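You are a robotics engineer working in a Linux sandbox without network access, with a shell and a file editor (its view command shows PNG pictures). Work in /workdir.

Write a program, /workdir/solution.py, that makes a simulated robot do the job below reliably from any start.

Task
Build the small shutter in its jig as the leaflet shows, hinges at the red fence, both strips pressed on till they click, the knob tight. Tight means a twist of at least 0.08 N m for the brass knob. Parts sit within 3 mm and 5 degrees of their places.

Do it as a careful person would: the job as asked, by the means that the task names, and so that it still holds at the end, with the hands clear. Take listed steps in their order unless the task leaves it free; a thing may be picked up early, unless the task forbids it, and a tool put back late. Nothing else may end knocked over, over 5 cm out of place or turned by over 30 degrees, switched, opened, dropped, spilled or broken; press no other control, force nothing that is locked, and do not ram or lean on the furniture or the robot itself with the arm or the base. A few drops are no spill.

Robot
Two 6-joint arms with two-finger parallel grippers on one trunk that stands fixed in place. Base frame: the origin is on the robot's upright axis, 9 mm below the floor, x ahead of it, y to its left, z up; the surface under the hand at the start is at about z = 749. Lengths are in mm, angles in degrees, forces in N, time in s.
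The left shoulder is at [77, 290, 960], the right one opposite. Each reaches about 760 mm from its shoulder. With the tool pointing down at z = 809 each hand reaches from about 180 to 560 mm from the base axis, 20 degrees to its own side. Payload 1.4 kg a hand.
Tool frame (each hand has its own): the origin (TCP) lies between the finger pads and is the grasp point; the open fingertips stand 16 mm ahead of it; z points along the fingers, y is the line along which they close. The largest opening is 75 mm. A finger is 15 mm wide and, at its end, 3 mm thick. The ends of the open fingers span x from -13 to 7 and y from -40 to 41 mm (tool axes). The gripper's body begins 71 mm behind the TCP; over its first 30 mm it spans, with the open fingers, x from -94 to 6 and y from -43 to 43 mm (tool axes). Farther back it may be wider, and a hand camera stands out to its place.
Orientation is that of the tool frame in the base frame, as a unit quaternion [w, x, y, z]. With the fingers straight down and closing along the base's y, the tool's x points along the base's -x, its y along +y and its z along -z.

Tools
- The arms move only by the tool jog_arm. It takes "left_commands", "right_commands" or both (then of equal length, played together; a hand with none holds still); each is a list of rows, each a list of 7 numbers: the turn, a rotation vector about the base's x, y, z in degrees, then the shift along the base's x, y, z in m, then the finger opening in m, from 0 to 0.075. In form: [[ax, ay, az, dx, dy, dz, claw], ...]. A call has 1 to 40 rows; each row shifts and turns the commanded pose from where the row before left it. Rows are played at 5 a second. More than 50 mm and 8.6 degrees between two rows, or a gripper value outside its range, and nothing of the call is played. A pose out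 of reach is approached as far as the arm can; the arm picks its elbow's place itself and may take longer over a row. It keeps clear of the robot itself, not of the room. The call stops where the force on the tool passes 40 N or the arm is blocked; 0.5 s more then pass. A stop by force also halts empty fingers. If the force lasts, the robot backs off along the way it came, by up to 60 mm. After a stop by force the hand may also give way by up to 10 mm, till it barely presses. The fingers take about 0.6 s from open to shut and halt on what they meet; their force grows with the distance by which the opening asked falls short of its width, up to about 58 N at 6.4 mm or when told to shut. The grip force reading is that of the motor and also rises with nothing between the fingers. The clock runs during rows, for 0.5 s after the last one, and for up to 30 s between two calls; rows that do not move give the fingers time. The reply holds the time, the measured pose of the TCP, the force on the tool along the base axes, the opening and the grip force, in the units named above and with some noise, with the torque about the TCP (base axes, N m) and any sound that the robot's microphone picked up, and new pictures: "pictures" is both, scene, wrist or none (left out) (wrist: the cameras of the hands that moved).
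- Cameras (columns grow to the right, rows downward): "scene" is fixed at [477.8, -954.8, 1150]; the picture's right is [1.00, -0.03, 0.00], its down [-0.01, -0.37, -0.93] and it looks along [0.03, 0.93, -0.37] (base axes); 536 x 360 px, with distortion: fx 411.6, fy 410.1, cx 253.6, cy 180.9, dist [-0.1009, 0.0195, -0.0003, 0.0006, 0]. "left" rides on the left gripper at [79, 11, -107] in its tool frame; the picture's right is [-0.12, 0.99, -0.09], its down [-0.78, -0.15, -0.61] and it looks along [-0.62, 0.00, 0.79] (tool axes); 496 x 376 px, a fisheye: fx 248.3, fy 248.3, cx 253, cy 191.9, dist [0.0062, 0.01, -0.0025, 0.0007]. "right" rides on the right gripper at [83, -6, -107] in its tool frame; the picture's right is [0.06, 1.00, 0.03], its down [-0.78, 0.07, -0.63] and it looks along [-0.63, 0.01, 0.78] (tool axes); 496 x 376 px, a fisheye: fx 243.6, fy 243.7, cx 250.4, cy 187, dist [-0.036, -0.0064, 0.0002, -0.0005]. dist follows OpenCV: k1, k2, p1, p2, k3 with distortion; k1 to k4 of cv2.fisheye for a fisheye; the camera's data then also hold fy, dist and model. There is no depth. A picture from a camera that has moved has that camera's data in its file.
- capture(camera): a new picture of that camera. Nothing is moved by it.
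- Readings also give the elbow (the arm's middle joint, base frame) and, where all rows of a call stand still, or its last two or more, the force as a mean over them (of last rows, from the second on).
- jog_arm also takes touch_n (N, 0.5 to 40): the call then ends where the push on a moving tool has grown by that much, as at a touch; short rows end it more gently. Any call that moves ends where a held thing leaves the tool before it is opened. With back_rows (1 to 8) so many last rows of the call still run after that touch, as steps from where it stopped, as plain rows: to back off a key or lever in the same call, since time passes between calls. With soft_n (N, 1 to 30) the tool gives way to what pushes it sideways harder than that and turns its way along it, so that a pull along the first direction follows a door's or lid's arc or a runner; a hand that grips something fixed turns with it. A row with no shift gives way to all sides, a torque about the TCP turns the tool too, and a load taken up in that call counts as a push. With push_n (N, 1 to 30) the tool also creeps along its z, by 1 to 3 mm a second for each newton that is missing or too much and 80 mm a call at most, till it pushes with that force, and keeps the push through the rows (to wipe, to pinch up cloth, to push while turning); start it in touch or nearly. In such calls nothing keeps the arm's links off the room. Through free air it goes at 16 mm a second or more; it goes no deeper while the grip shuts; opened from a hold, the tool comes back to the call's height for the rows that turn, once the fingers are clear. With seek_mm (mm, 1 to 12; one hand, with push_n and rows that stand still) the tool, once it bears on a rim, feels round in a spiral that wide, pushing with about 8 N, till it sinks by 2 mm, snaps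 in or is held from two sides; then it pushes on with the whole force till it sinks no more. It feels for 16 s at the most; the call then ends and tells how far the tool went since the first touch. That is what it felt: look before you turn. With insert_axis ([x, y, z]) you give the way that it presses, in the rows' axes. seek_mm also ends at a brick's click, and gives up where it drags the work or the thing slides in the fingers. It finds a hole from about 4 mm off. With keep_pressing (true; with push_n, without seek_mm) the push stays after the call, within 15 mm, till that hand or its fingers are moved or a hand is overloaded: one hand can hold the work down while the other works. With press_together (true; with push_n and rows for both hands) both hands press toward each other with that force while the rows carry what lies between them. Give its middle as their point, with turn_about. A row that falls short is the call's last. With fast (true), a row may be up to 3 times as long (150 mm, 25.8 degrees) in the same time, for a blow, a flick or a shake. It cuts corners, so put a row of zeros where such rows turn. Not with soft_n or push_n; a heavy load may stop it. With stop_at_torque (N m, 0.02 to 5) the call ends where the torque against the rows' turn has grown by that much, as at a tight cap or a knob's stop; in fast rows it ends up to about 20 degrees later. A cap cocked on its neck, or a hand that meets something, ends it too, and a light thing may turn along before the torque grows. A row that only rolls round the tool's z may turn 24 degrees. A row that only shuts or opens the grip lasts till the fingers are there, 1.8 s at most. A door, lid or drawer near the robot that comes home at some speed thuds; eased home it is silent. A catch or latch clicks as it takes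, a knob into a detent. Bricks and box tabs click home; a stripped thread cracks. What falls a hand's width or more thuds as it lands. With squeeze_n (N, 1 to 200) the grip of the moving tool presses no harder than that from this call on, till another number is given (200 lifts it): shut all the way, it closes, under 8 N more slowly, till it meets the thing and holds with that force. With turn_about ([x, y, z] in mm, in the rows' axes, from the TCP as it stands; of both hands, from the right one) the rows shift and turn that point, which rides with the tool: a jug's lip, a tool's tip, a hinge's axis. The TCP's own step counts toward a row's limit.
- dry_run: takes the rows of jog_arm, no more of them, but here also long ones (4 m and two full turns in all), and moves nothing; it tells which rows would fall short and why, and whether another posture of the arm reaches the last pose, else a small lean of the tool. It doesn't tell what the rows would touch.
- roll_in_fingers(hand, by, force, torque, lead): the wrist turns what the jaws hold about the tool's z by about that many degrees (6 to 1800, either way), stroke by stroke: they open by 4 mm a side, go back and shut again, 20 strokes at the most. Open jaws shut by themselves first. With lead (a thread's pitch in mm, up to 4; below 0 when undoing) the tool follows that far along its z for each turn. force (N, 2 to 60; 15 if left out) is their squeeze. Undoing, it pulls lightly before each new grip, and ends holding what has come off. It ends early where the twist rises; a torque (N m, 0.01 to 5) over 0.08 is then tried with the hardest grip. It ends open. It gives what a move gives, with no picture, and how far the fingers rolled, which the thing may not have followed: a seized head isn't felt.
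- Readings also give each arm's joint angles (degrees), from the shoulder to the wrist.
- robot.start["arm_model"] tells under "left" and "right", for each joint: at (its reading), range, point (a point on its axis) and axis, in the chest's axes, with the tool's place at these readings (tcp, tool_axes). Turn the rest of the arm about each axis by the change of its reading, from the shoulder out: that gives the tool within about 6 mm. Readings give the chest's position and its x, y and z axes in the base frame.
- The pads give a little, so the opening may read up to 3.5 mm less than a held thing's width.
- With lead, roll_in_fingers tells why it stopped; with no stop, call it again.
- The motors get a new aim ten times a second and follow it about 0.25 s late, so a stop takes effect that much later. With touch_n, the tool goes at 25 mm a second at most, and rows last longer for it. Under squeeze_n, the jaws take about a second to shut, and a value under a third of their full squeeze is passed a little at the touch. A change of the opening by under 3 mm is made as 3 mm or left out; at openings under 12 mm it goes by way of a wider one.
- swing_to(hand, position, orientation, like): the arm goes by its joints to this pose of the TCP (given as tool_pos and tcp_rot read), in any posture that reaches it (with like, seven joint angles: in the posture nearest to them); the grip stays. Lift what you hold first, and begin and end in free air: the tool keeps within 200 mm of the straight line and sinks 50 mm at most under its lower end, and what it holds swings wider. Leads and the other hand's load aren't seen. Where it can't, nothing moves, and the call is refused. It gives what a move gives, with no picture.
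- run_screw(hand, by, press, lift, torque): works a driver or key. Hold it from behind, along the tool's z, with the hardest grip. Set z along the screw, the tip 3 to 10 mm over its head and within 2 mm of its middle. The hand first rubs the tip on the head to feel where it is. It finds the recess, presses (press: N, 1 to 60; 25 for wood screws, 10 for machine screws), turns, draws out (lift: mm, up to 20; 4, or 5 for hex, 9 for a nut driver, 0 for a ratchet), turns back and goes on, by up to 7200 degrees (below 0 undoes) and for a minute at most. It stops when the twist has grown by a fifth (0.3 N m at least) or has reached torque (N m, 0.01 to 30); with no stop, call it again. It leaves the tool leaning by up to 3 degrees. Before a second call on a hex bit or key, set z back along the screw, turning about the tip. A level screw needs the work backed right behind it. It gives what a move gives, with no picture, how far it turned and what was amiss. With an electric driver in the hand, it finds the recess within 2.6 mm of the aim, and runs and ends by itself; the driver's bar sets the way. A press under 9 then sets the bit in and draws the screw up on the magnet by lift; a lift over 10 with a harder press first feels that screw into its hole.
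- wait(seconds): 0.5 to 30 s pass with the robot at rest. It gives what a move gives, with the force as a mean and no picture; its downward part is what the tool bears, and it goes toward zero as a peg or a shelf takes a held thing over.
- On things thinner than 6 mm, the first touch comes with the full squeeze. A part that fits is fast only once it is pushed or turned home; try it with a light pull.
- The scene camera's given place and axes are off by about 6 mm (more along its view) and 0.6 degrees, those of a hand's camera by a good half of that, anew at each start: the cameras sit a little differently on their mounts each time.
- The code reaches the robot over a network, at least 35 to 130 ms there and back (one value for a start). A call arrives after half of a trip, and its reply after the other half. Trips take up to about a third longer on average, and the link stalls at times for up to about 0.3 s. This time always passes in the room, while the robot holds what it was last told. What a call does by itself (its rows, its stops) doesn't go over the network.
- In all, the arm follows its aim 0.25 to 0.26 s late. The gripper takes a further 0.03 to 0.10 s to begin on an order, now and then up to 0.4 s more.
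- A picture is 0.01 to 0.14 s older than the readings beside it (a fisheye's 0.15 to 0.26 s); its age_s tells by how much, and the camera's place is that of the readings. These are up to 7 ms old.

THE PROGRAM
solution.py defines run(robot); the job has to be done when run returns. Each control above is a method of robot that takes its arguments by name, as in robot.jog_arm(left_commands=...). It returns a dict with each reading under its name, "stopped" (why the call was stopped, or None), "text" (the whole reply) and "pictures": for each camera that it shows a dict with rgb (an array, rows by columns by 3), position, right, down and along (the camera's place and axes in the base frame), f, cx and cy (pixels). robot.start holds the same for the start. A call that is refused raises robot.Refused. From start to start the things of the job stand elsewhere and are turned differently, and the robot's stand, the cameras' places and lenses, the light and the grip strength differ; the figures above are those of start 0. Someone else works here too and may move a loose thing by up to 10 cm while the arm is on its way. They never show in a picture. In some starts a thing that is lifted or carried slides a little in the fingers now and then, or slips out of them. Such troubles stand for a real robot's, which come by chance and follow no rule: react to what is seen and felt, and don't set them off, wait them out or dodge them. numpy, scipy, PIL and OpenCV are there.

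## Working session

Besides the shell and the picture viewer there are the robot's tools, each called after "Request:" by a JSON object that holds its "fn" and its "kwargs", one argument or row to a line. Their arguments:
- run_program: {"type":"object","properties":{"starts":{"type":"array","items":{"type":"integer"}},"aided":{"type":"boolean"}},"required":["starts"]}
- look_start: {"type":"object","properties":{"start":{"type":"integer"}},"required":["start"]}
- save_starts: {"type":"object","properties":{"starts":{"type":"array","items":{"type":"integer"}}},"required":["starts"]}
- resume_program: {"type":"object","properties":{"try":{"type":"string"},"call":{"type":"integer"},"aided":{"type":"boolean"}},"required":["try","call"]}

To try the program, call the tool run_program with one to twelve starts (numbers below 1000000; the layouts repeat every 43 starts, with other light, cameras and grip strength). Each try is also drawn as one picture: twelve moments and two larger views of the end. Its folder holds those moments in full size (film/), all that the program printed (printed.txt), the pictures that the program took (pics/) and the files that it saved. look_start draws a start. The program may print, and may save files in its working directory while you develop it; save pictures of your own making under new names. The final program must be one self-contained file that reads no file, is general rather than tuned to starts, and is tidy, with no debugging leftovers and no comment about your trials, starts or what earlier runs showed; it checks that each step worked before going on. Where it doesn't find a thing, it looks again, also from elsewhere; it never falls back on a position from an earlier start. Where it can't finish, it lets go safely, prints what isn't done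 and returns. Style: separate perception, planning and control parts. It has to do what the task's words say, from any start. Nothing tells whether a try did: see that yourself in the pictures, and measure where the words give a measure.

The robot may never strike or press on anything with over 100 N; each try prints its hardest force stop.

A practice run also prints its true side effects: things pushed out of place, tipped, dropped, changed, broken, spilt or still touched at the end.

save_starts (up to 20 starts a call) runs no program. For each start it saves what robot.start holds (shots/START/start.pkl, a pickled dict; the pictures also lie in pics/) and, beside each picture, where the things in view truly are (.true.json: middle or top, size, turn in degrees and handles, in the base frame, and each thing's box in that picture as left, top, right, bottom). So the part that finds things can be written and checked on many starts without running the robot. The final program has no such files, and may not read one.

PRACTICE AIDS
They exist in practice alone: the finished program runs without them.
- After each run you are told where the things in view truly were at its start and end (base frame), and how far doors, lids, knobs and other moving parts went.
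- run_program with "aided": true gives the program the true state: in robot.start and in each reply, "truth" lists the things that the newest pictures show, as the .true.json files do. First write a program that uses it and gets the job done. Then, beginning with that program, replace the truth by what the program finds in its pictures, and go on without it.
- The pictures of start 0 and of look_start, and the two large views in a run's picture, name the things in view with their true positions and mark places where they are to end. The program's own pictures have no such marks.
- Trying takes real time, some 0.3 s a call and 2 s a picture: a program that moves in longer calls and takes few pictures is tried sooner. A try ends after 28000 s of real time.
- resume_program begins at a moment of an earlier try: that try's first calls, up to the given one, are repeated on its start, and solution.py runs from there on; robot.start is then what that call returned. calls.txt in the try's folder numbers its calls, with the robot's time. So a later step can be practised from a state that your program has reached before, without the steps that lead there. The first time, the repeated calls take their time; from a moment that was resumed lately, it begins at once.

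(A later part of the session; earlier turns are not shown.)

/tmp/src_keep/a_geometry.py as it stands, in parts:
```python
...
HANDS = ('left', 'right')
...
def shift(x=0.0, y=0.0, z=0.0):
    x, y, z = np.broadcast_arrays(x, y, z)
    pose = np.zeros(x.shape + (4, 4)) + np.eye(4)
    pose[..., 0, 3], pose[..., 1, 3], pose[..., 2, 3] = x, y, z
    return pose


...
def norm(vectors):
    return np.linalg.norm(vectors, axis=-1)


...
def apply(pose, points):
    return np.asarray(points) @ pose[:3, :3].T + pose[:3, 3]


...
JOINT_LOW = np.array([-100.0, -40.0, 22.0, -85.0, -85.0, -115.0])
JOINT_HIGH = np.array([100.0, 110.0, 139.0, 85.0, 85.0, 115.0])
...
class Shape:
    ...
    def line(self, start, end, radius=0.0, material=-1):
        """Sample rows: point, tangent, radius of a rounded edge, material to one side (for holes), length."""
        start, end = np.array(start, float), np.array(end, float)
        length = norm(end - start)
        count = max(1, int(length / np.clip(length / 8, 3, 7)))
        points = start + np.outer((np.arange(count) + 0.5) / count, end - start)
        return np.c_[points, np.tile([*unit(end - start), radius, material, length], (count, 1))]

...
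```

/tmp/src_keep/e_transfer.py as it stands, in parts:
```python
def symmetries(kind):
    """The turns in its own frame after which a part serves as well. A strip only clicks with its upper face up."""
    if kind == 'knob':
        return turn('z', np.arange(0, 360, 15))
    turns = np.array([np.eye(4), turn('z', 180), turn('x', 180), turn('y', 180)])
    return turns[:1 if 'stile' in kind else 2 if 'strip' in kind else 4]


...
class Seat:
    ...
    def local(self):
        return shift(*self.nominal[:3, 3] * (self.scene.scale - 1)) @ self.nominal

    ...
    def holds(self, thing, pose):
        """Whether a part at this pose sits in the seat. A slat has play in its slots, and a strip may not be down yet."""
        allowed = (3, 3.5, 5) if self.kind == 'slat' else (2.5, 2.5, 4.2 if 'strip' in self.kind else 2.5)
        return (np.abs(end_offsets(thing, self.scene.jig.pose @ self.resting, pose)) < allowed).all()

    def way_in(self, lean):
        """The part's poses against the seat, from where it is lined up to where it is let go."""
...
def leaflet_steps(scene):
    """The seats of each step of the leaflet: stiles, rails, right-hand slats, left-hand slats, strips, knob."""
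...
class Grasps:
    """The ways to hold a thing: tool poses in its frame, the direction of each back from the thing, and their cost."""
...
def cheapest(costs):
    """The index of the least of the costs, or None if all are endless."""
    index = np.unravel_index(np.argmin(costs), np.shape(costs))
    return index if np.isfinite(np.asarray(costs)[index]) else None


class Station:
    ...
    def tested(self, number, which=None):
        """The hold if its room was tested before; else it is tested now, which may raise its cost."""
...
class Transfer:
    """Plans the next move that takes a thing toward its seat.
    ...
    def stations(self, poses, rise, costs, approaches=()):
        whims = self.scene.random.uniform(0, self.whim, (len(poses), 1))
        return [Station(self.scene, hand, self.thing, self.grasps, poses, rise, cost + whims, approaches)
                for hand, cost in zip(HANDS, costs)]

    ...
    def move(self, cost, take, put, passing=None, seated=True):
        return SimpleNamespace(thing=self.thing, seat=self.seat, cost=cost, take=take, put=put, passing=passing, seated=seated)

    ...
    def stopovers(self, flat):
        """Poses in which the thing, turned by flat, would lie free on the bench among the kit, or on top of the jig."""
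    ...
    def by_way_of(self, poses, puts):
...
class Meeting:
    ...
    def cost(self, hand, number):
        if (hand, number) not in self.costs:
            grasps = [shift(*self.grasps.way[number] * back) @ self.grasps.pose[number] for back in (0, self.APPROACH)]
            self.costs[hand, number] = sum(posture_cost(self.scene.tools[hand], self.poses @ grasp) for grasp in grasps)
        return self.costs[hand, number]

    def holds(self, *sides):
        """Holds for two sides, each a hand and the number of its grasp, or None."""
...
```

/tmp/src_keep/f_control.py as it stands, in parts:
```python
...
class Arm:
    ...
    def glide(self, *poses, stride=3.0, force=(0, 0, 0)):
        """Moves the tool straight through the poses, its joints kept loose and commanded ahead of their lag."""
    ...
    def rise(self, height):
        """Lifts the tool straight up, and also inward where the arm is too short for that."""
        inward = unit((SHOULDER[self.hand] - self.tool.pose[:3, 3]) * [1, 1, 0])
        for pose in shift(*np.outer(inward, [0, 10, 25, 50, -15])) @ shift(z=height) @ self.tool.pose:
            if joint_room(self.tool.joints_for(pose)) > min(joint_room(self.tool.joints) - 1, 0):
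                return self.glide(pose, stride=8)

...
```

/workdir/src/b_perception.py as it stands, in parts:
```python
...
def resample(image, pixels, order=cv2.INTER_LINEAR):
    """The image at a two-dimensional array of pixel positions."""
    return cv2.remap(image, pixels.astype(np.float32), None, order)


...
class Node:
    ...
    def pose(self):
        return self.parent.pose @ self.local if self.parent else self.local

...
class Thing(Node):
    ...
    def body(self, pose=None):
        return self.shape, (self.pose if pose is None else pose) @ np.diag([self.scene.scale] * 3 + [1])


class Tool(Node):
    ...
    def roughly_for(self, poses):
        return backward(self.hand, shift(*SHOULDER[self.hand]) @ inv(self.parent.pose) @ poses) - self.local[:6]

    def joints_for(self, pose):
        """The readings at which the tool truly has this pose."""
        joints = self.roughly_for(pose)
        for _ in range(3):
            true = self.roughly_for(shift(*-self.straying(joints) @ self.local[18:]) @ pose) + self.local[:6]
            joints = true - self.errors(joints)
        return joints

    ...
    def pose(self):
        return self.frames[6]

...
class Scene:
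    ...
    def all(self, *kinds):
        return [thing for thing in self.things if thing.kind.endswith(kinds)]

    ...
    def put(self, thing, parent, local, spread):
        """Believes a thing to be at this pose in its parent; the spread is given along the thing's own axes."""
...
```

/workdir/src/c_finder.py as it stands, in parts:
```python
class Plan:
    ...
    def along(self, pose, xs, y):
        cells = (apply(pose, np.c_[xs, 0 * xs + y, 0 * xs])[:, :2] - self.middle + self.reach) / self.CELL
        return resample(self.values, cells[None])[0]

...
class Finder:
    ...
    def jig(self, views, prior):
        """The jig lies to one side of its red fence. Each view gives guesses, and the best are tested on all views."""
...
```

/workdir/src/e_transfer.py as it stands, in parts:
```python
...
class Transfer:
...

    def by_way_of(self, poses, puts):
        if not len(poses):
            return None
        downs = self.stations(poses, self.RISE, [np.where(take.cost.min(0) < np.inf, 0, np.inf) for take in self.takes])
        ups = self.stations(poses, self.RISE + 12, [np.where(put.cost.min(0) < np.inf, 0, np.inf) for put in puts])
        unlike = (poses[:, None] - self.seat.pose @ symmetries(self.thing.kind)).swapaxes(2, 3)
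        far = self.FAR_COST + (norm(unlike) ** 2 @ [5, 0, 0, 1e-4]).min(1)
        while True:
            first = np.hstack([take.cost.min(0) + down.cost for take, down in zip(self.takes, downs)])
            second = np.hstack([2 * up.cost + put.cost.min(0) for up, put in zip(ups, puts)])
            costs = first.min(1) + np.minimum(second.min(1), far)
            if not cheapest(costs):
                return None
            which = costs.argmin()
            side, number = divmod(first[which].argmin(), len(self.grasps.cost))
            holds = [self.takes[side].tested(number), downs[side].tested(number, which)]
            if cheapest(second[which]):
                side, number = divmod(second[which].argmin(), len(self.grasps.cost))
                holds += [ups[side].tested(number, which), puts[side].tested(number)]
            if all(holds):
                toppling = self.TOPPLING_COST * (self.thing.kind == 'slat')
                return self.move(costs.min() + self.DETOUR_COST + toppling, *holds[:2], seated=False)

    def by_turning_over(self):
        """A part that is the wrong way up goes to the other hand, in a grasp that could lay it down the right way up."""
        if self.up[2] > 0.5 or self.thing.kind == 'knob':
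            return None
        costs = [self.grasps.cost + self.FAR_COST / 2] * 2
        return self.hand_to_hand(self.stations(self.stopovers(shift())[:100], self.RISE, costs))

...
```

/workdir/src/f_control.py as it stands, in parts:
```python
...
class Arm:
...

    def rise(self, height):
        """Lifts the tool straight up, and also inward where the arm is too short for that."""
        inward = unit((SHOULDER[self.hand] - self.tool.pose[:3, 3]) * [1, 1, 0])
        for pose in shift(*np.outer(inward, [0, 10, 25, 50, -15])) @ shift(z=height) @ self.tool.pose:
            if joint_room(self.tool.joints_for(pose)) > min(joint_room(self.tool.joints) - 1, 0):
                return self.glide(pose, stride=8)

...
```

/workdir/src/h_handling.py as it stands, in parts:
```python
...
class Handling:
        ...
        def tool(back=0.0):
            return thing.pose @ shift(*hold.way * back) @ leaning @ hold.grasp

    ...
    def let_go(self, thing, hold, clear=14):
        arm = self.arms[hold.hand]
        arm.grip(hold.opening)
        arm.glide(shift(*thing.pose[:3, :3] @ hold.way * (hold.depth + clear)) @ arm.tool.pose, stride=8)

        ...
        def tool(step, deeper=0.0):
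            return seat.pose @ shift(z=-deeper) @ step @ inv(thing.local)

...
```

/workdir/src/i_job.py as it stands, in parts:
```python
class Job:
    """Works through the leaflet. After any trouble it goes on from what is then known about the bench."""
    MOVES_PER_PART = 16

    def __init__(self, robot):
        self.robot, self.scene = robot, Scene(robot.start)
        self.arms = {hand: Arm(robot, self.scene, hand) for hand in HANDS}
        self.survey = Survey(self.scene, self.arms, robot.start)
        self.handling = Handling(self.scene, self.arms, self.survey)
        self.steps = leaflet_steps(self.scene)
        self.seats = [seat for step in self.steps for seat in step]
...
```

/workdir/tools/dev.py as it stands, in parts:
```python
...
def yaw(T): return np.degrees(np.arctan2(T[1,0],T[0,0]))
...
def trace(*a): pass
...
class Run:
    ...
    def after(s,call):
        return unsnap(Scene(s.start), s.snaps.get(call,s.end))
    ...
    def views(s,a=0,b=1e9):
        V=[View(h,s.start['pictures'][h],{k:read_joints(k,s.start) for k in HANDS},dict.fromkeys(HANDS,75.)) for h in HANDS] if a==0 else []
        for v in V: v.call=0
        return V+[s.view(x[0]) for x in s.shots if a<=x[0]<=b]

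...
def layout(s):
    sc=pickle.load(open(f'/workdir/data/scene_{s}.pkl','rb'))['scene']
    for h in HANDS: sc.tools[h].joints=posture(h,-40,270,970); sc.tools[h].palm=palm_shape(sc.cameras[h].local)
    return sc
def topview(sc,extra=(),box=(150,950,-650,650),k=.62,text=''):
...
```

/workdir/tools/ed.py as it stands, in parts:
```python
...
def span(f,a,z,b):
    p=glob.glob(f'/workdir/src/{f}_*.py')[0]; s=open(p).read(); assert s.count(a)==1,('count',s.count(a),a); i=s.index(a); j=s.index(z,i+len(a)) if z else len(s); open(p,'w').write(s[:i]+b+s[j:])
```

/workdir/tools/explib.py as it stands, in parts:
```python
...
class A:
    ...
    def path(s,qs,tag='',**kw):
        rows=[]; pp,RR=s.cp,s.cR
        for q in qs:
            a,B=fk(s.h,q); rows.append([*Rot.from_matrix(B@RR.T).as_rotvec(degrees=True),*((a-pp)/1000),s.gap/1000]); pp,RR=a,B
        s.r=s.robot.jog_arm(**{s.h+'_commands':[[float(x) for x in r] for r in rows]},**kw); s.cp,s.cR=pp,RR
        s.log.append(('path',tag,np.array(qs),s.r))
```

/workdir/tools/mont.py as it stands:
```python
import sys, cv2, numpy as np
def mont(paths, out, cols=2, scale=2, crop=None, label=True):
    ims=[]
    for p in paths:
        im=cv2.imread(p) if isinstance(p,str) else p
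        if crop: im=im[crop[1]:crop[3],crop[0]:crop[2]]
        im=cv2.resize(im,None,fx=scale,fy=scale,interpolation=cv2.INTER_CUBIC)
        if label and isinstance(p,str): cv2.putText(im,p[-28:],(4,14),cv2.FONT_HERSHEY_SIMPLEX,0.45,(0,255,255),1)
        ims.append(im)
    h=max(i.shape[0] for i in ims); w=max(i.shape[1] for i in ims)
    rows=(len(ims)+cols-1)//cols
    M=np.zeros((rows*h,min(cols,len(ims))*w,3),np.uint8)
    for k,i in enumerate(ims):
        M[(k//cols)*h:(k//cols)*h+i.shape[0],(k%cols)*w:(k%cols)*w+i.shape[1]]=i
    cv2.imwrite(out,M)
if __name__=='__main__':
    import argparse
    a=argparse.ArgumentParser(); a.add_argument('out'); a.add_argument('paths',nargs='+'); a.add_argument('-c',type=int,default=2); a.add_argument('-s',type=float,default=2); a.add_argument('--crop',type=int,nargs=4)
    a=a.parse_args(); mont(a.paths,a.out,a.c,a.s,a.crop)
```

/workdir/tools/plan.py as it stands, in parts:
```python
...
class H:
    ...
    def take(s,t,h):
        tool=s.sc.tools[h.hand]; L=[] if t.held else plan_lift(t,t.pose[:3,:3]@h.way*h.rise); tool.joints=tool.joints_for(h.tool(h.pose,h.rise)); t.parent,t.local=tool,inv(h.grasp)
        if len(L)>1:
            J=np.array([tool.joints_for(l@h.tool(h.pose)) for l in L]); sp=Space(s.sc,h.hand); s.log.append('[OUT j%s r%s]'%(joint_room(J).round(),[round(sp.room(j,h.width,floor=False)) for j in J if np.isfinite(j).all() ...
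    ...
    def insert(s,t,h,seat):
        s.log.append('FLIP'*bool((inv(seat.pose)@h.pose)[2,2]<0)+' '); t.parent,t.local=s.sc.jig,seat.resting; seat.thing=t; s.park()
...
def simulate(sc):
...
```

```bash
cd /workdir && cat > /tmp/e.py <<'E'
import sys; sys.path.insert(0,'tools'); from ed import *
sub('f','''    def rise(self, height):
        """Lifts the tool straight up, and also inward where the arm is too short for that."""''','''    def rise(self, height, up=(0, 0, 1)):
        """Lifts the tool, and also draws it inward where the arm is too short for that."""''')
sub('f',"@ shift(z=height) @ self.tool.pose:","@ shift(*np.multiply(up, height)) @ self.tool.pose:")
sub('h',"arm.glide(shift(*thing.pose[:3, :3] @ hold.way * (hold.depth + clear)) @ arm.tool.pose, stride=8)","arm.rise(hold.depth + clear, thing.pose[:3, :3] @ hold.way)")
sub('i',"MOVES_PER_PART = 16","MOVES_PER_PART = 30")
E
python3 /tmp/e.py; sed -n 1,148p src/a_geometry.py; (timeout 570 python3 tools/plan.py 23 38 39 33 5 1 12 26 0 32 29 34 35 > /tmp/a 2>&1 &  timeout 570 python3 tools/plan.py 6 7 9 10 13 19 20 21 22 24 25 27 40 41 > /tmp/b 2>&1; wait); cat /tmp/a /tmp/b
```

```text
"""Builds the small shutter in its jig: stiles, cross rails, slats, strips, knob.

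Parts of this file: geometry, perception, planning, control, and the job itself.
Lengths are in mm and angles in degrees. A pose is a 4 x 4 matrix, a twist is a shift and a rotation vector.
"""
import copy
import itertools
from types import SimpleNamespace

import cv2
import numpy as np
from scipy.spatial import ConvexHull
from scipy.spatial.transform import Rotation

HANDS = ('left', 'right')
OTHER = {'left': 'right', 'right': 'left'}
OPEN = 75.0

# ======================================================================================================================
# Geometry: poses, the arms' kinematics and the shapes of things
# ======================================================================================================================


def shift(x=0.0, y=0.0, z=0.0):
    x, y, z = np.broadcast_arrays(x, y, z)
    pose = np.zeros(x.shape + (4, 4)) + np.eye(4)
    pose[..., 0, 3], pose[..., 1, 3], pose[..., 2, 3] = x, y, z
    return pose


def turn(axis, angle):
    angle = np.radians(angle)
    i, j = {'x': (1, 2), 'y': (2, 0), 'z': (0, 1)}[axis]
    pose = np.zeros(np.shape(angle) + (4, 4)) + np.eye(4)
    pose[..., i, i] = pose[..., j, j] = np.cos(angle)
    pose[..., j, i] = np.sin(angle)
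    pose[..., i, j] = -pose[..., j, i]
    return pose


def inv(pose):
    return np.linalg.inv(pose)


def norm(vectors):
    return np.linalg.norm(vectors, axis=-1)


def unit(vectors):
    return vectors / (norm(vectors)[..., None] + 1e-12)


def apply(pose, points):
    return np.asarray(points) @ pose[:3, :3].T + pose[:3, 3]


def from_twist(twist):
    pose = shift(*twist[:3])
    pose[:3, :3] = Rotation.from_rotvec(twist[3:], degrees=True).as_matrix()
    return pose


def to_twist(pose):
    return np.r_[pose[:3, 3], Rotation.from_matrix(pose[:3, :3]).as_rotvec(degrees=True)]


def adjoint(pose):
    """Carries a twist from a frame into that frame's parent."""
    matrix = np.zeros((6, 6))
    matrix[:3, :3] = matrix[3:, 3:] = pose[:3, :3]
    matrix[:3, 3:] = np.radians(np.cross(pose[:3, 3], pose[:3, :3].T).T)
    return matrix


SHOULDER = {'left': np.array([60.0, 300.0, 959.8]), 'right': np.array([60.0, -300.0, 959.8])}
SHOULDER_OUT, UPPER_ARM, FOREARM, ELBOW_OUT, WRIST = 20.0, 264.0, 245.0, 60.0, 73.7
TOOL = np.array([44.0, 0.0, 166.4])
JOINT_AXES = 'zyyyxz'
LINKS = [shift(SHOULDER_OUT), shift(z=UPPER_ARM), shift(-ELBOW_OUT, 0, FOREARM), shift(z=WRIST), shift(), shift(*TOOL)]
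JOINT_LOW = np.array([-100.0, -40.0, 22.0, -85.0, -85.0, -115.0])
JOINT_HIGH = np.array([100.0, 110.0, 139.0, 85.0, 85.0, 115.0])


def joint_frames(hand, joints):
    """The frames of the six joints and, last, of the tool."""
    frames = [shift(*SHOULDER[hand])]
    for k, axis in enumerate(JOINT_AXES):
        frames.append(frames[-1] @ turn(axis, joints[..., k]) @ LINKS[k])
    return frames


def forward(hand, joints):
    return joint_frames(hand, np.asarray(joints, float))[-1]


def backward(hand, tool):
    """Joint angles for one or many tool poses; NaN where the arm is too short."""
    wrist = tool[..., :3, 3] - tool[..., :3, :3] @ TOOL - SHOULDER[hand]
    swing = np.arctan2(wrist[..., 1], wrist[..., 0])
    axes = turn('z', -np.degrees(swing)) @ tool
    pitch = np.arctan2(axes[..., 0, 2], axes[..., 2, 2]) % (2 * np.pi)
    out = norm(wrist[..., :2]) - SHOULDER_OUT - WRIST * np.sin(pitch)
    up = wrist[..., 2] - WRIST * np.cos(pitch)
    lower = np.hypot(FOREARM, ELBOW_OUT)
    cosine = (out ** 2 + up ** 2 - UPPER_ARM ** 2 - lower ** 2) / (2 * UPPER_ARM * lower)
    bend = np.arccos(np.where(np.abs(cosine) <= 1, cosine, np.nan))
    lift = np.arctan2(out, up) - np.arctan2(lower * np.sin(bend), UPPER_ARM + lower * cosine)
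    elbow = bend + np.arctan2(ELBOW_OUT, FOREARM)
    side = np.arcsin(np.clip(-axes[..., 1, 2], -1, 1))
    roll = np.arctan2(axes[..., 1, 0], axes[..., 1, 1])
    return np.degrees(np.stack([swing, lift, elbow, pitch - lift - elbow, side, roll], -1))


def joint_room(joints):
    """Degrees left to the nearest joint limit; below zero for a posture that the arm can't take."""
    return np.nan_to_num(np.minimum(joints - JOINT_LOW, JOINT_HIGH - joints).min(-1), nan=-99.0)


def body_room(tool):
    """How far tool poses are from where the robot stops the hand or its camera before its own stand."""
    rooms = []
    for point, corner in (([-TOOL[0], 0, 0, 1], [245, 300, 890]), ([85, 0, -110, 1], [195, 450, 872])):
        rooms.append((np.abs((tool @ point)[..., :3]) - corner).max(-1))
    return np.minimum(*rooms)


def joint_twists(frames):
    """The twist in the base frame that one degree of each joint makes."""
    return np.array([adjoint(frame)[:, 3 + 'xyz'.index(axis)] for frame, axis in zip(frames, JOINT_AXES)]).T


def weight_torques(frames):
    """Roughly the torque in N m that the arm's own weight puts on each joint."""
    at = np.array([frame[:3, 3] for frame in frames])
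    centres = np.vstack([(at[1:4] + at[2:5]) / 2, apply(frames[6], [[-44, 0, -136], [-30, 0, -90]])])
    weights = 9.81e-3 * np.array([1.2, 1.0, 0.45, 0.4, 0.8])
    torques = np.zeros(6)
    for k in range(1, 6):
        lever = weights[k - 1:] @ (centres[k - 1:] - at[k])
        torques[k] = frames[k][:2, 'xyz'.index(JOINT_AXES[k])] @ [-lever[1], lever[0]]
    return torques


WOOD, GREEN, RED, BRASS, STEEL, PAPER, DARK = range(7)
LIGHTNESS = np.array([0.0, 0.15, -0.3, 0.0, 0.0, 0.3, -1.5])
COOLNESS = np.array([-0.4, 0.12, -1.0, -0.6, 0.0, -0.03, 0.0])


23 hi2 st4 cr4 DRAGl138 cr14> sl2 sl2 sl3 sl4 sl6 sl7 sl9 sl7 th2 tw2 kn6_kn1 stroke32 38s
38 hi2 st10_st4 cr2 cr6 sl5 sl4 sl3 sl3 sl2 sl2 sl2 sl2 th2 tw2 kn4 stroke31 9s
39 kn7_st2 hi4 cr1 cr18> sl8 sl8 sl7 sl6 sl5 sl3 sl3 sl3 th1 tw3 kn1 stroke32 25s
33 hi1 st2 cr2 cr13_cr1 sl1 sl1 sl2 sl4 sl11 sl1 sl11 sl1 sl11 sl7 tw1 th2 kn2 stroke31 23s
5 hi4 st9_st2 cr1 cr4 sl3 sl3 sl3 sl2 sl2 sl2 sl2 sl2 th1 tw2 kn1 stroke28 10s
1 kn9_st1 hi8_hi1 cr2 cr5 sl4 sl3 sl2 sl2 sl2 sl1 sl1 sl1 th2 tw9_tw6 kn1 stroke32 23s
12 kn9_st7_st2 hi11_hi5 cr1 cr13_cr1 sl10 sl1 sl10 sl1 sl7 sl5 sl4 sl3 sl3 sl2 th5 tw12 kn1 stroke31 19s
26 hi1[OUT j[13. 17. 17.] r[11, 16, 16]] st6[OUT j[14. 26. 27.] r[8, 16, 16]]_st1 cr1 cr5 sl5 sl3 sl3 sl2 sl2 sl1 sl1 sl1 th1[OUT j[23. 30. 31.] r[8, 12, 13]] tw2[OUT j[25. 41. 41.] r[7, 16, 16]] kn3 stroke24 8s
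0 kn7_hi4 st11_st5 cr1 cr6 sl8 sl1 sl9 sl1 sl9 sl5 sl4 sl3 sl2 sl2 th1 tw3 kn1 stroke31 22s
32 kn28_st1 hi3 cr1 cr9 sl9 sl1 sl8 sl1 sl6 sl4 sl3 sl3 sl2 sl2 th2 tw4 kn1 stroke32 23s
29 kn8_st6_st1 hi10_hi4 cr8 DRAGl60 cr12 sl8 sl6 sl5 sl5 sl4 sl3 sl3 sl2 th1 tw3 kn1 stroke31 16s
34 hi2[OUT j[10. 37. 37.] r[6, 13, 16]] st5[OUT j[11. 37. 36.] r[6, 16, 16]] cr1 cr9_cr2 sl11 sl3 sl15 sl2 sl15 sl2 sl9 sl5 sl4 sl3 sl3 tw1 th4 kn1 stroke14 26s
35 kn9_st8_st3 hi18_hi5 DRAGl75 cr4 DRAGl20 cr16> sl6 sl8 sl11 sl10 sl8 sl6 sl5 sl4 th2 tw8 kn1 stroke31 43s
6 kn7_st6_st1 hi6 cr1 cr7 sl6 sl4 sl3 sl3 sl2 sl2 sl2 sl1 th1 tw2 kn1 stroke32 12s
7 hi1 st1 cr1 cr10_cr1 sl2 sl2 sl2 sl7 sl7 sl4 sl4 sl3 tw1 th1 kn1 stroke26 26s
9 hi1 st1 cr1 cr7 sl2 sl3 sl9 sl10 sl8 sl1 sl5 sl5 sl4 tw1 th1 kn1 stroke29 14s
10 kn7_st6_st1 hi7_hi1 cr3 DRAGl61 cr9 sl8 sl6 sl5 sl4 sl4 sl3 sl2 sl2 tw1 th1 kn1 stroke31 18s
13 kn11_hi6 st12_st7 cr1 cr7 sl4 sl3 sl3 sl3 sl2 sl2 sl1 sl1 th7 tw12_tw7 kn1 stroke32 20s
19 st6_st1 hi6_hi1 cr1 cr12_cr1 sl9 sl6 sl5 sl4 sl3 sl3 sl2 sl2 tw1 th1[OUT j[30. 33. 34.] r[10, 15, 15]] kn2 stroke32 12s
20 hi6_hi1 st6 cr1 cr6 sl2 sl2 sl2 sl1 sl1 sl1 sl1 sl1 th1 tw3 kn2 stroke32 9s
21 kn9_st8_st3 hi11_hi5 cr1 cr8 sl6 sl5 sl4 sl4 sl3 sl2 sl2 sl2 th4 tw9_tw5 kn1 stroke31 17s
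22 kn9_st7_st2 hi12_hi3 cr1 cr10_cr1 sl5 sl4 sl3 sl3 sl2 sl2 sl1 sl1 th1 tw7 kn1 stroke31 20s
24 st6_st1 hi15 cr1 cr14 sl3 sl10 sl1 sl7 sl5 sl4 sl4 sl3 sl2 th1 tw1 kn1 stroke32 17s
25 kn6_hi6 st10_st5 cr1 DRAGl128 cr10 sl9 sl1 sl7 sl5 sl4 sl3 sl3 sl2 sl2 th1 tw2 kn1 stroke32 33s
27 kn19_st1 hi3 cr4 DRAGl21 DRAGl33 DRAGl57 cr17_cr1 sl5 sl7 sl13 sl10 sl8 sl7 sl6 sl5 th1 tw3 kn4 stroke31 36s
40 kn10_st8_st3 hi61_hi60_hi60_ FAILED 6s
41 kn7_st6_st1 hi9_hi2 cr5 cr15_cr8 sl8 sl7 sl6 sl4 sl3 sl3 sl2 sl2 th1 tw2 kn1 stroke31 20s
```

```bash
cd /workdir && cat > tools/rch.py <<'E'
exec(open('/workdir/tools/dev.py').read())
for s in sys.argv[1:]:
    if not os.path.exists(f'data/scene_{s}.pkl'): continue
    sc=layout(int(s)); S=sum(leaflet_steps(sc),[]); out=[]
    for seat in (S[0],S[-3]):
        th=sc.all(seat.kind)[0]; g=Grasps(th); ok=(g.way[:,2]>.9)&np.isfinite(g.cost); row=[]
        for lean in (0,7.5,9,14,20):
            best=-99
            for h in HANDS:
                J=np.array([sc.tools[h].roughly_for(p@g.pose[ok]) for p in [seat.pose@w for w in seat.way_in(lean)]+[seat.pose@seat.way_in(lean)[-1]@shift(z=22)]])
                r=np.minimum(J-JOINT_LOW,JOINT_HIGH-J)[...,[0,1,3,4,5]].min(-1).min(0); e=np.where(r>3.5,J[...,2].min(0),0); e=np.nan_to_num(e)
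                if e.max()>best: best=e.max(); k=e.argmax(); txt='%s t%d a%.2f'%(h[0],g.tilt[ok][k],g.along[ok][k])
            row.append('%g:%.0f'%(lean,best))
        out.append(seat.kind[:3]+' '+' '.join(row)+' '+txt)
    if float(out[0].split()[3][2:])<float(os.environ.get('M',60)): print(s,sc.jig.pose[:3,3].round(),round(yaw(sc.jig.pose)),' | '.join(out),[sc.tools[h].local[3].round(1) for h in HANDS])
E
python3 tools/rch.py $(seq 0 42)
```

```text
35 [513. -86. 749.] -89 hin 0:0 7.5:54 9:58 14:70 20:81 r t30 a0.74 | two 0:0 7.5:52 9:56 14:67 20:78 r t30 a0.74 [np.float64(-1.4), np.float64(1.2)]
40 [522. -32. 748.] -89 hin 0:0 7.5:51 9:55 14:67 20:78 l t44 a-0.74 | two 0:0 7.5:48 9:53 14:64 20:75 l t44 a-0.74 [np.float64(3.3), np.float64(-0.6)]
```

```bash
cd /workdir && cat > /tmp/t.py <<'E'
exec(open('/workdir/tools/dev.py').read())
for s in (40,35):
  sc=layout(s); S=sum(leaflet_steps(sc),[])
  for seat in (S[0],S[-3]):
    th=sc.all(seat.kind)[0]; T=Transfer(sc,th,seat); g=T.grasps; print(s,seat.name)
    for st in T.puts:
        for w,n in zip(*np.nonzero(np.isfinite(st.cost))):
            if w%len(symmetries(th.kind)): continue
            c=st.cost[w,n]; st.tested(n,w); h=st.holds[w,n]; j=st.space.tool.joints_for(h.tool(h.pose))
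            if c<16 or np.isfinite(st.cost[w,n]): print(' ',st.hand,w,g.tilt[n],g.along[n],'%.1f %.1f'%(c,st.cost[w,n]),j.round())
E
python3 /tmp/t.py | head -70
```

```text
40 hinged stile
  left 4 44 -0.74 20.3 20.3 [-15.  74.  36.  51.  42.  67.]
  left 5 30 -0.74 37.2 37.2 [-19.  73.  32.  55.  26.  65.]
  left 5 38 -0.74 17.5 17.5 [-17.  69.  42.  47.  35.  66.]
  left 5 44 -0.5 11.7 inf [-19.  71.  42.  41.  40.  62.]
  left 5 44 -0.74 17.3 17.3 [-15.  68.  47.  42.  41.  67.]
  left 5 -30 -0.5 11.3 inf [ -15.   74.   41.   47.   27. -111.]
  left 5 -20 -0.74 16.9 17.1 [ -14.   72.   40.   53.   18. -108.]
  left 6 30 -0.74 17.1 17.1 [-20.  67.  46.  45.  25.  65.]
  left 6 38 -0.3 9.8 inf [-24.  72.  38.  42.  31.  59.]
  left 6 38 -0.5 11.2 inf [-21.  68.  46.  39.  32.  62.]
  left 6 38 -0.74 17.0 17.1 [-17.  65.  52.  39.  34.  66.]
  left 6 44 -0.15 8.4 8.4 [-24.  72.  39.  36.  36.  56.]
  left 6 44 -0.3 8.5 inf [-22.  69.  46.  34.  37.  59.]
  left 6 44 -0.5 11.3 inf [-19.  66.  52.  34.  39.  62.]
  left 6 44 -0.74 17.6 17.7 [-15.  64.  56.  35.  40.  67.]
  left 6 -30 -0.5 11.0 inf [ -15.   70.   50.   40.   27. -111.]
  left 6 -20 -0.74 16.3 16.5 [ -14.   67.   50.   45.   17. -108.]
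  left 6 -10 -0.74 17.6 17.8 [ -17.   69.   43.   53.    7. -111.]
  right 5 -30 0.15 11.2 inf [ 11.  78.  34.  57. -27. 103.]
  right 5 -30 0.3 7.8 inf [  9.  77.  37.  57. -27. 100.]
  right 5 -30 0.5 10.8 inf [  5.  76.  38.  58. -28.  96.]
  right 5 -30 0.74 17.6 17.8 [  1.  76.  38.  60. -28.  92.]
  right 5 -20 0.5 12.4 inf [  8.  75.  35.  62. -17.  99.]
  right 5 -20 0.74 17.0 17.1 [  4.  74.  38.  62. -18.  94.]
  right 5 -10 0.74 25.2 25.3 [ 7. 74. 34. 66. -7. 97.]
  right 5 30 0.74 19.0 19.0 [ 10.  72.  37.  61. -27. -79.]
  right 5 38 0.5 12.1 inf [ 11.  72.  38.  56. -34. -76.]
  right 5 38 0.74 18.1 18.1 [  7.  71.  40.  58. -35. -81.]
  right 5 44 0.0 26.5 26.5 [ 17.  77.  31.  52. -38. -68.]
  right 5 44 0.15 8.3 8.3 [ 15.  74.  36.  51. -39. -70.]
  right 5 44 0.3 8.8 inf [ 12.  72.  40.  52. -40. -73.]
  right 5 44 0.5 11.8 inf [  9.  71.  42.  53. -41. -78.]
  right 6 -30 0.0 5.8 inf [ 14.  74.  42.  48. -25. 105.]
  right 6 -30 0.15 5.6 inf [ 11.  72.  45.  48. -26. 103.]
  right 6 -30 -0.15 7.6 inf [ 16.  76.  38.  49. -25. 108.]
  right 6 -30 0.3 6.7 inf [  9.  71.  47.  48. -27. 100.]
  right 6 -30 0.5 10.0 inf [  5.  71.  49.  49. -27.  96.]
  right 6 -30 0.74 16.6 16.9 [  1.  71.  48.  52. -28.  92.]
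  right 6 -20 0.0 11.9 11.9 [ 16.  76.  34.  56. -15. 107.]
  right 6 -20 0.15 6.0 inf [ 14.  73.  40.  54. -16. 105.]
  right 6 -20 0.3 6.6 inf [ 11.  71.  44.  53. -16. 102.]
  right 6 -20 0.5 9.5 inf [  8.  69.  47.  53. -17.  99.]
  right 6 -20 0.74 15.8 15.9 [  4.  68.  49.  53. -18.  95.]
  right 6 -10 0.3 8.8 inf [ 15.  73.  36.  60.  -6. 105.]
  right 6 -10 0.5 10.0 inf [ 11.  70.  43.  58.  -6. 101.]
  right 6 -10 0.74 15.7 15.8 [ 7. 68. 47. 56. -7. 97.]
  right 6 0 0.74 16.7 16.8 [ 11.  69.  42.  61.   3. 101.]
  right 6 30 0.15 24.5 24.5 [ 19.  74.  32.  55. -24. -69.]
  right 6 30 0.3 8.5 inf [ 17.  71.  39.  53. -24. -71.]
  right 6 30 0.5 10.7 inf [ 14.  68.  45.  52. -25. -75.]
  right 6 30 0.74 16.6 16.6 [ 10.  66.  49.  52. -26. -79.]
  right 6 38 0.0 7.8 7.8 [ 19.  72.  38.  48. -31. -67.]
  right 6 38 0.15 6.8 6.8 [ 17.  70.  43.  47. -32. -70.]
  right 6 38 0.3 7.6 inf [ 14.  68.  47.  47. -33. -73.]
  right 6 38 0.5 10.7 inf [ 11.  66.  50.  48. -34. -76.]
  right 6 38 0.74 17.2 17.2 [  7.  65.  51.  50. -35. -81.]
  right 6 44 0.0 6.8 6.8 [ 17.  70.  44.  42. -38. -68.]
  right 6 44 0.15 6.7 6.7 [ 15.  68.  48.  42. -38. -70.]
  right 6 44 -0.15 8.4 inf [ 19.  73.  39.  43. -37. -65.]
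  right 6 44 0.3 7.9 inf [ 12.  67.  50.  43. -39. -73.]
  right 6 44 0.5 11.3 inf [  9.  66.  52.  45. -40. -78.]
40 two-hole strip
  left 10 38 -0.74 17.9 17.9 [-17.  71.  35.  54.  35.  66.]
  left 10 44 -0.5 14.5 14.5 [-19.  72.  35.  48.  40.  62.]
  left 10 44 -0.74 11.3 11.3 [-15.  69.  41.  48.  41.  67.]
  left 10 -30 -0.5 11.8 11.8 [ -15.   75.   35.   54.   28. -110.]
  left 10 -30 -0.74 10.1 10.1 [ -11.   72.   40.   53.   28. -106.]
  left 10 -20 -0.74 23.7 23.7 [ -14.   74.   32.   60.   18. -108.]
  left 12 30 -0.74 16.6 16.6 [-19.  70.  35.  53.  26.  65.]Traceback (most recent call last):
  File "/tmp/t.py", line 10, in <module>
    if c<16 or np.isfinite(st.cost[w,n]): print(' ',st.hand,w,g.tilt[n],g.along[n],'%.1f %.1f'%(c,st.cost[w,n]),j.round())
                                          ~~~~~^^^^^^^^^^^^^^^^^^^^^^^^^^^^^^^^^^^^^^^^^^^^^^^^^^^^^^^^^^^^^^^^^^^^^^^^^^^
BrokenPipeError: [Errno 32] Broken pipe
```

```bash
cd /workdir && cat > /tmp/t.py <<'E'
import sys; sys.argv=['']; __name__='x'
exec(open('/workdir/tools/plan.py').read())
sc=layout(40); ims=[topview(sc)]
old=Transfer.by_way_of
def bw(self,poses,puts):
    m=old(self,poses,puts)
    if self.thing.kind=='hinged stile' and not self.thing.held:
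        ups=self.stations(poses, self.RISE + 12, [np.where(put.cost.min(0) < np.inf, 0, np.inf) for put in puts])
        downs = self.stations(poses, self.RISE, [np.where(take.cost.min(0) < np.inf, 0, np.inf) for take in self.takes])
        ok=np.isfinite(np.hstack([u.cost for u in ups]).min(1)); dn=np.isfinite(np.hstack([u.cost for u in downs]).min(1))
        f=lambda P:' '.join('%d,%d/%d'%(*p[:2,3],yaw(p)) for p in P[:12])
        print('at',f([self.thing.pose]),len(poses),'ups',ok.sum(),f(poses[ok]),'\n downs',dn.sum(),f(poses[dn]),'\n ->',m and f([m.put.pose]))
        ims.append(topview(sc,[self.thing.body(p) for p in poses[ok][:10]]))
    return m
Transfer.by_way_of=bw
print(simulate(sc)); mont(ims[:4],'view/o.png',2,.9)
E
rm -f view/o.png; python3 /tmp/t.py
```

```text
at 635,-214/5 272 ups 102 523,-112/-28 521,7/166 523,-112/166 522,-32/-13 520,47/16 520,27/-148 520,27/-163 523,-112/-163 522,-32/-28 523,-112/-148 523,-92/1 523,-92/166 
 downs 61 523,-112/-28 522,-32/-13 520,47/16 522,-32/-28 523,-92/1 666,-249/1 520,47/1 523,-92/-28 645,-230/1 520,27/16 523,-112/1 520,27/31 
 -> 523,-112/-28
at 635,-214/5 296 ups 95 523,-92/-163 606,-290/-163 666,-249/-148 566,-291/-163 786,-247/-148 626,-250/-148 706,-249/-163 705,-209/-163 646,-250/-178 626,-290/-163 686,-249/-163 666,-289/-163 
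 downs 86 626,-270/31 626,-250/16 686,-249/16 666,-249/1 685,-189/61 665,-229/1 666,-249/31 626,-290/1 745,-208/16 706,-269/16 766,-247/31 686,-269/16 
 -> 523,-92/-13
at 635,-214/5 392 ups 81 765,-207/-163 626,-250/-163 766,-247/-148 566,-291/-163 705,-229/-178 522,-32/-88 665,-229/-133 685,-209/-118 626,-250/-148 646,-270/-163 686,-289/-163 646,-250/-178 
 downs 81 626,-250/16 587,-311/1 587,-311/16 522,-32/91 686,-289/16 645,-230/46 686,-249/31 706,-269/16 626,-290/1 566,-271/16 686,-269/16 645,-230/31 
 -> 646,-270/-13
at 646,-270/-13 392 ups 81 765,-207/-163 626,-250/-163 766,-247/-148 566,-291/-163 705,-229/-178 522,-32/-88 665,-229/-133 685,-209/-118 626,-250/-148 646,-270/-163 686,-289/-163 646,-250/-178 
 downs 81 626,-250/16 587,-311/1 587,-311/16 522,-32/91 686,-289/16 645,-230/46 686,-249/31 706,-269/16 626,-290/1 566,-271/16 686,-269/16 645,-230/31 
 -> 646,-270/-13
at 646,-270/-13 392 ups 81 765,-207/-163 626,-250/-163 766,-247/-148 566,-291/-163 705,-229/-178 522,-32/-88 665,-229/-133 685,-209/-118 626,-250/-148 646,-270/-163 686,-289/-163 646,-250/-178 
 downs 81 626,-250/16 587,-311/1 587,-311/16 522,-32/91 686,-289/16 645,-230/46 686,-249/31 706,-269/16 626,-290/1 566,-271/16 686,-269/16 645,-230/31 
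 -> 646,-270/-13
kn10_st8_st3 hi61_hi60_hi60_ FAILED
```

View /workdir/view/o.png

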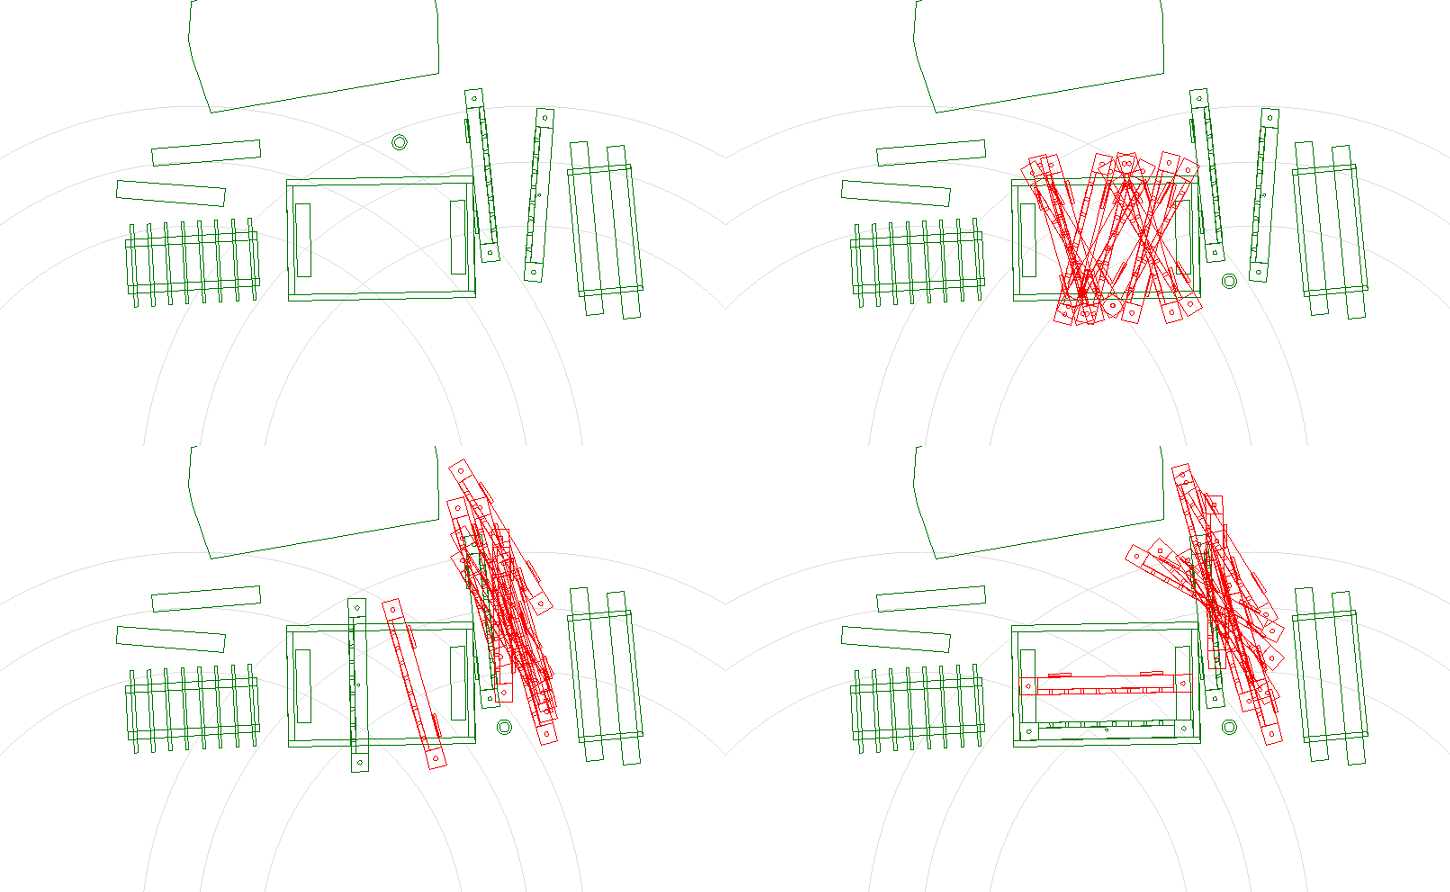

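```bash
cd /workdir && cat > /tmp/e.py <<'E'
import sys; sys.path.insert(0,'tools'); from ed import *
span('e',"    def by_way_of(self","    def by_turning_over",'''    def by_way_of(self, poses, puts, further=2):
        """The move to one of the poses from which the thing can go on to the puts, if need be by further stopovers.

        Where there is no such chain, the thing is at least brought nearer to its seat.
        """
        if not len(poses):
            return None
        downs = self.stations(poses, self.RISE, [np.where(take.cost.min(0) < np.inf, 0, np.inf) for take in self.takes])
        ups = self.stations(poses, self.RISE + 12, [np.where(put.cost.min(0) < np.inf, 0, np.inf) for put in puts])
        unlike = (poses[:, None] - self.seat.pose @ symmetries(self.thing.kind)).swapaxes(2, 3)
        far = np.inf if further else 4 * self.FAR_COST + (norm(unlike) ** 2 @ [5, 0, 0, 1e-4]).min(1)
        while True:
            first = np.hstack([take.cost.min(0) + down.cost for take, down in zip(self.takes, downs)])
            second = np.hstack([2 * up.cost + put.cost.min(0) for up, put in zip(ups, puts)])
            costs = first.min(1) + np.minimum(second.min(1), far)
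            if not cheapest(costs):
                break
            which = costs.argmin()
            side, number = divmod(first[which].argmin(), len(self.grasps.cost))
            holds = [self.takes[side].tested(number), downs[side].tested(number, which)]
            if cheapest(second[which]):
                side, number = divmod(second[which].argmin(), len(self.grasps.cost))
                holds += [ups[side].tested(number, which), puts[side].tested(number)]
            if all(holds):
                toppling = self.TOPPLING_COST * (self.thing.kind == 'slat')
                return self.move(costs.min() + self.DETOUR_COST + toppling, *holds[:2], seated=False)
        if not (further and cheapest(first)):
            return None
        onward = second.min(1).argsort()[:200]
        costs = self.FAR_COST + second.min(1)[onward, None] + self.grasps.cost
        return self.by_way_of(poses, self.stations(poses[onward], self.RISE, [costs] * 2), further - 1)

''')
E
python3 /tmp/e.py; (timeout 570 python3 tools/plan.py 40 23 39 35 27 > /tmp/a 2>&1 &  timeout 570 python3 tools/plan.py 2 3 4 8 11 14 15 17 18 28 30 31 36 37 > /tmp/b 2>&1; wait); cat /tmp/a /tmp/b; cat tools/fall.py; cat tools/kn.py
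```

```text
40 kn10_st8_st3 hi181_hi180_hi180_ FAILED 10s
23 hi2 st4 cr4 DRAGl123 cr66x>x>x>x>x>x>x>x> FAILED 38s
39 kn7_st2 hi4 cr1 cr18> sl8 sl8 sl7 sl6 sl5 sl3 sl3 sl3 th1 tw3 kn1 stroke32 32s
35 kn9_st8_st3 hi18_hi5 DRAGl75 cr4 DRAGl19 cr15> sl6 sl8 sl11 sl10 sl8 sl6 sl5 sl4 th2 tw8 kn1 stroke31 51s
27 kn19_st1 hi3 cr4 DRAGl30 DRAGl23 cr13> sl5 sl7 sl13 sl10 sl8 sl7 sl6 sl5 th1 tw3 kn4 stroke31 36s
2 kn10_hi9_hi1 st22_st10 cr1 cr5 sl6 sl5 sl5 sl3 sl5 sl4 sl4[OUT j[12. 20. 21.] r[5, 3, 16]] sl3 th8 tw19_tw10 kn1 stroke32 29s
3 kn6_st6_st1 hi14_hi3 cr1 cr7 sl8 sl1 sl6 sl5 sl3 sl3 sl2 sl1 sl1 th2 tw3 kn1 stroke31 28s
4 hi1 st4 cr1 DRAGl78 cr9_cr1 sl3 sl6 sl7 sl12 sl8 sl1 sl8 sl1 sl5 sl5 tw1 th1 kn1 stroke32 16s
8 kn7_st7_st1 hi10_hi4 cr1 cr11_cr1 sl5 sl8 sl11 sl12 sl5 sl4 sl3 sl3 th4 tw10 kn1 stroke31 26s
11 kn42_st7_st1 hi10 cr1 cr7 sl5 sl4 sl3 sl3 sl2 sl2 sl1 sl1 th4 tw10 kn4 stroke31 12s
14 kn9_st7_st3 hi20 cr1 cr7 sl9 sl8 sl7 sl4 sl3 sl3 sl2 sl2 th2 tw16_tw12 kn1 stroke32 20s
15 hi3 st9_st3 cr10 DRAGl89 DRAGl36 cr17> sl7 sl8 sl10 sl9 sl8 sl7 sl6 sl5 th1 tw3 kn6_kn1 stroke31 53s
17 hi5 st6[OUT j[13. 20. 22.] r[8, 16, 16]]_st1 cr1 DRAGl98 cr10_cr1 sl3 sl3 sl2 sl2 sl1 sl1 sl1 sl1 th1 tw1 kn1 stroke32 14s
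18 st2[OUT j[12. 28. 31.] r[2, 16, 16]] hi2 cr1 cr20_cr3 sl2 sl2 sl8 sl6 sl5 sl3 sl3 sl2 tw1 th1 kn1 stroke27 13s
28 kn34_st8_st1 hi22_hi11 cr1 DRAGl76 cr12_cr1 sl6 sl5 sl4 sl3 sl3 sl2 sl2 sl2 th3 tw16_tw13 kn2 stroke31 16s
30 hi2 st3 cr2 cr11_cr1 sl2 sl3 sl6 sl9 sl7 sl6 sl5 sl4 th1 tw1 kn2 stroke32 30s
31 st1 hi6_hi1 cr1 cr7 sl3 sl8 sl1 sl4 sl4 sl3 sl2 sl2 sl2 tw1 th1 kn6_kn1 stroke32 17s
36 kn8_st1 hi7 cr2 cr11_cr1 sl10 sl1 sl9 sl7 sl6 sl5 sl4 sl3 sl3 th1 tw8 kn1 stroke31 18s
37 kn7_hi3 st11_st6 cr1 cr4 sl6 sl5 sl4 sl3 sl3 sl3 sl2 sl2 th1 tw3 kn1 stroke32 12s
"""fall.py layouts: planning for parts that lie the wrong way up"""
import sys; A=sys.argv[1:]; sys.argv=sys.argv[:1]
exec(open('/workdir/tools/plan.py').read().split("if __name__")[0])
for s in A:
    sc=layout(int(s)); r=np.random.default_rng(int(s))
    for t in sc.all('stile','rail','strip'):
        a=r.choice([90,270]) if 'stile' in t.kind else 180
        t.local=t.local@turn('x',a)
    t0=time.time(); print(s,simulate(sc),round(time.time()-t0),flush=True)
"""planner coverage for a fallen knob"""
exec(open('/workdir/tools/dev.py').read())
sc=pickle.load(open('/tmp/sc.pkl','rb')); t=sc.all('knob')[0]; seat=leaflet_steps(sc)[-1][0]; f=Finder(sc); rg=np.random.default_rng(int(sys.argv[1]))
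for h in HANDS: sc.tools[h].joints=posture(h,-40,270,970)
for k in range(9):
    if k:
        t.found=False; p=apply(sc.jig.pose,[*rg.uniform((-330,-130),(330,170)),0])[:2]; sc.put(t,sc.table,shift(*p,f.ground(p[None])[0]+13)@turn('z',rg.uniform(0,360))@turn('x',71),np.zeros(6))
        if Space(sc,'left',[t],alone=True).room_for([Body(*t.body())],5,False)<-1.5: continue
    out=[t.pose[:3,3].round(),t.pose[:2,2]]; t0=time.process_time()
    for _ in range(4):
        m=Transfer(sc,t,seat).best()
        if not m: out.append('NONE'); break
        out.append('%s %.0f rel%.0f'%(m.take.hand[0],m.cost,np.degrees(np.arccos(-m.take.grasp[2,2]))))
        if m.seated: break
        sc.put(t,sc.table,inv(sc.table.pose)@m.put.pose,np.zeros(6))
    print(*out,'%.0fs'%(time.process_time()-t0),flush=True)
```

```bash
cd /workdir && rm -f view/o.png; cat > /tmp/t.py <<'E'
exec(open('/workdir/tools/dev.py').read())
ims=[]
for name in ('041_start40','041_start23','036_start2','041_start26','041_start35','036_start17'):
    R=Run(name); last=min(int(l.split('|')[0]) for l in open(R.dir+'/trace.txt') if '!survey' in l); V=R.views(0,last); sc=R.after(last)
    P=[type('P',(Plan,),{'sample':lambda s,v,px,c=c:resample(np.log(v.picture['rgb'][...,c].astype(np.float32)+12),px)})(sc,V,sc.jig.pose[:3,3],850,0) for c in (2,1,0)]
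    im=np.uint8(np.exp(np.dstack([p.values for p in P])).clip(0,255))
    a,b=np.meshgrid(np.arange(-760,760,2.),np.arange(440,-300,-2.)); W=apply(sc.jig.pose,np.dstack([a,b,0*a]))[...,:2]
    im=resample(im,(W-P[0].middle+850)/2.5)
    for y in (-200,-150,300): cv2.line(im,(0,(440-y)//2),(999,(440-y)//2),(255,0,0))
    for x in (-600,600): cv2.line(im,((x+760)//2,0),((x+760)//2,999),(255,0,0))
    ims.append(im)
mont(ims,'view/o.png',2,1)
E
python3 /tmp/t.py
```

```text
(no output)
```

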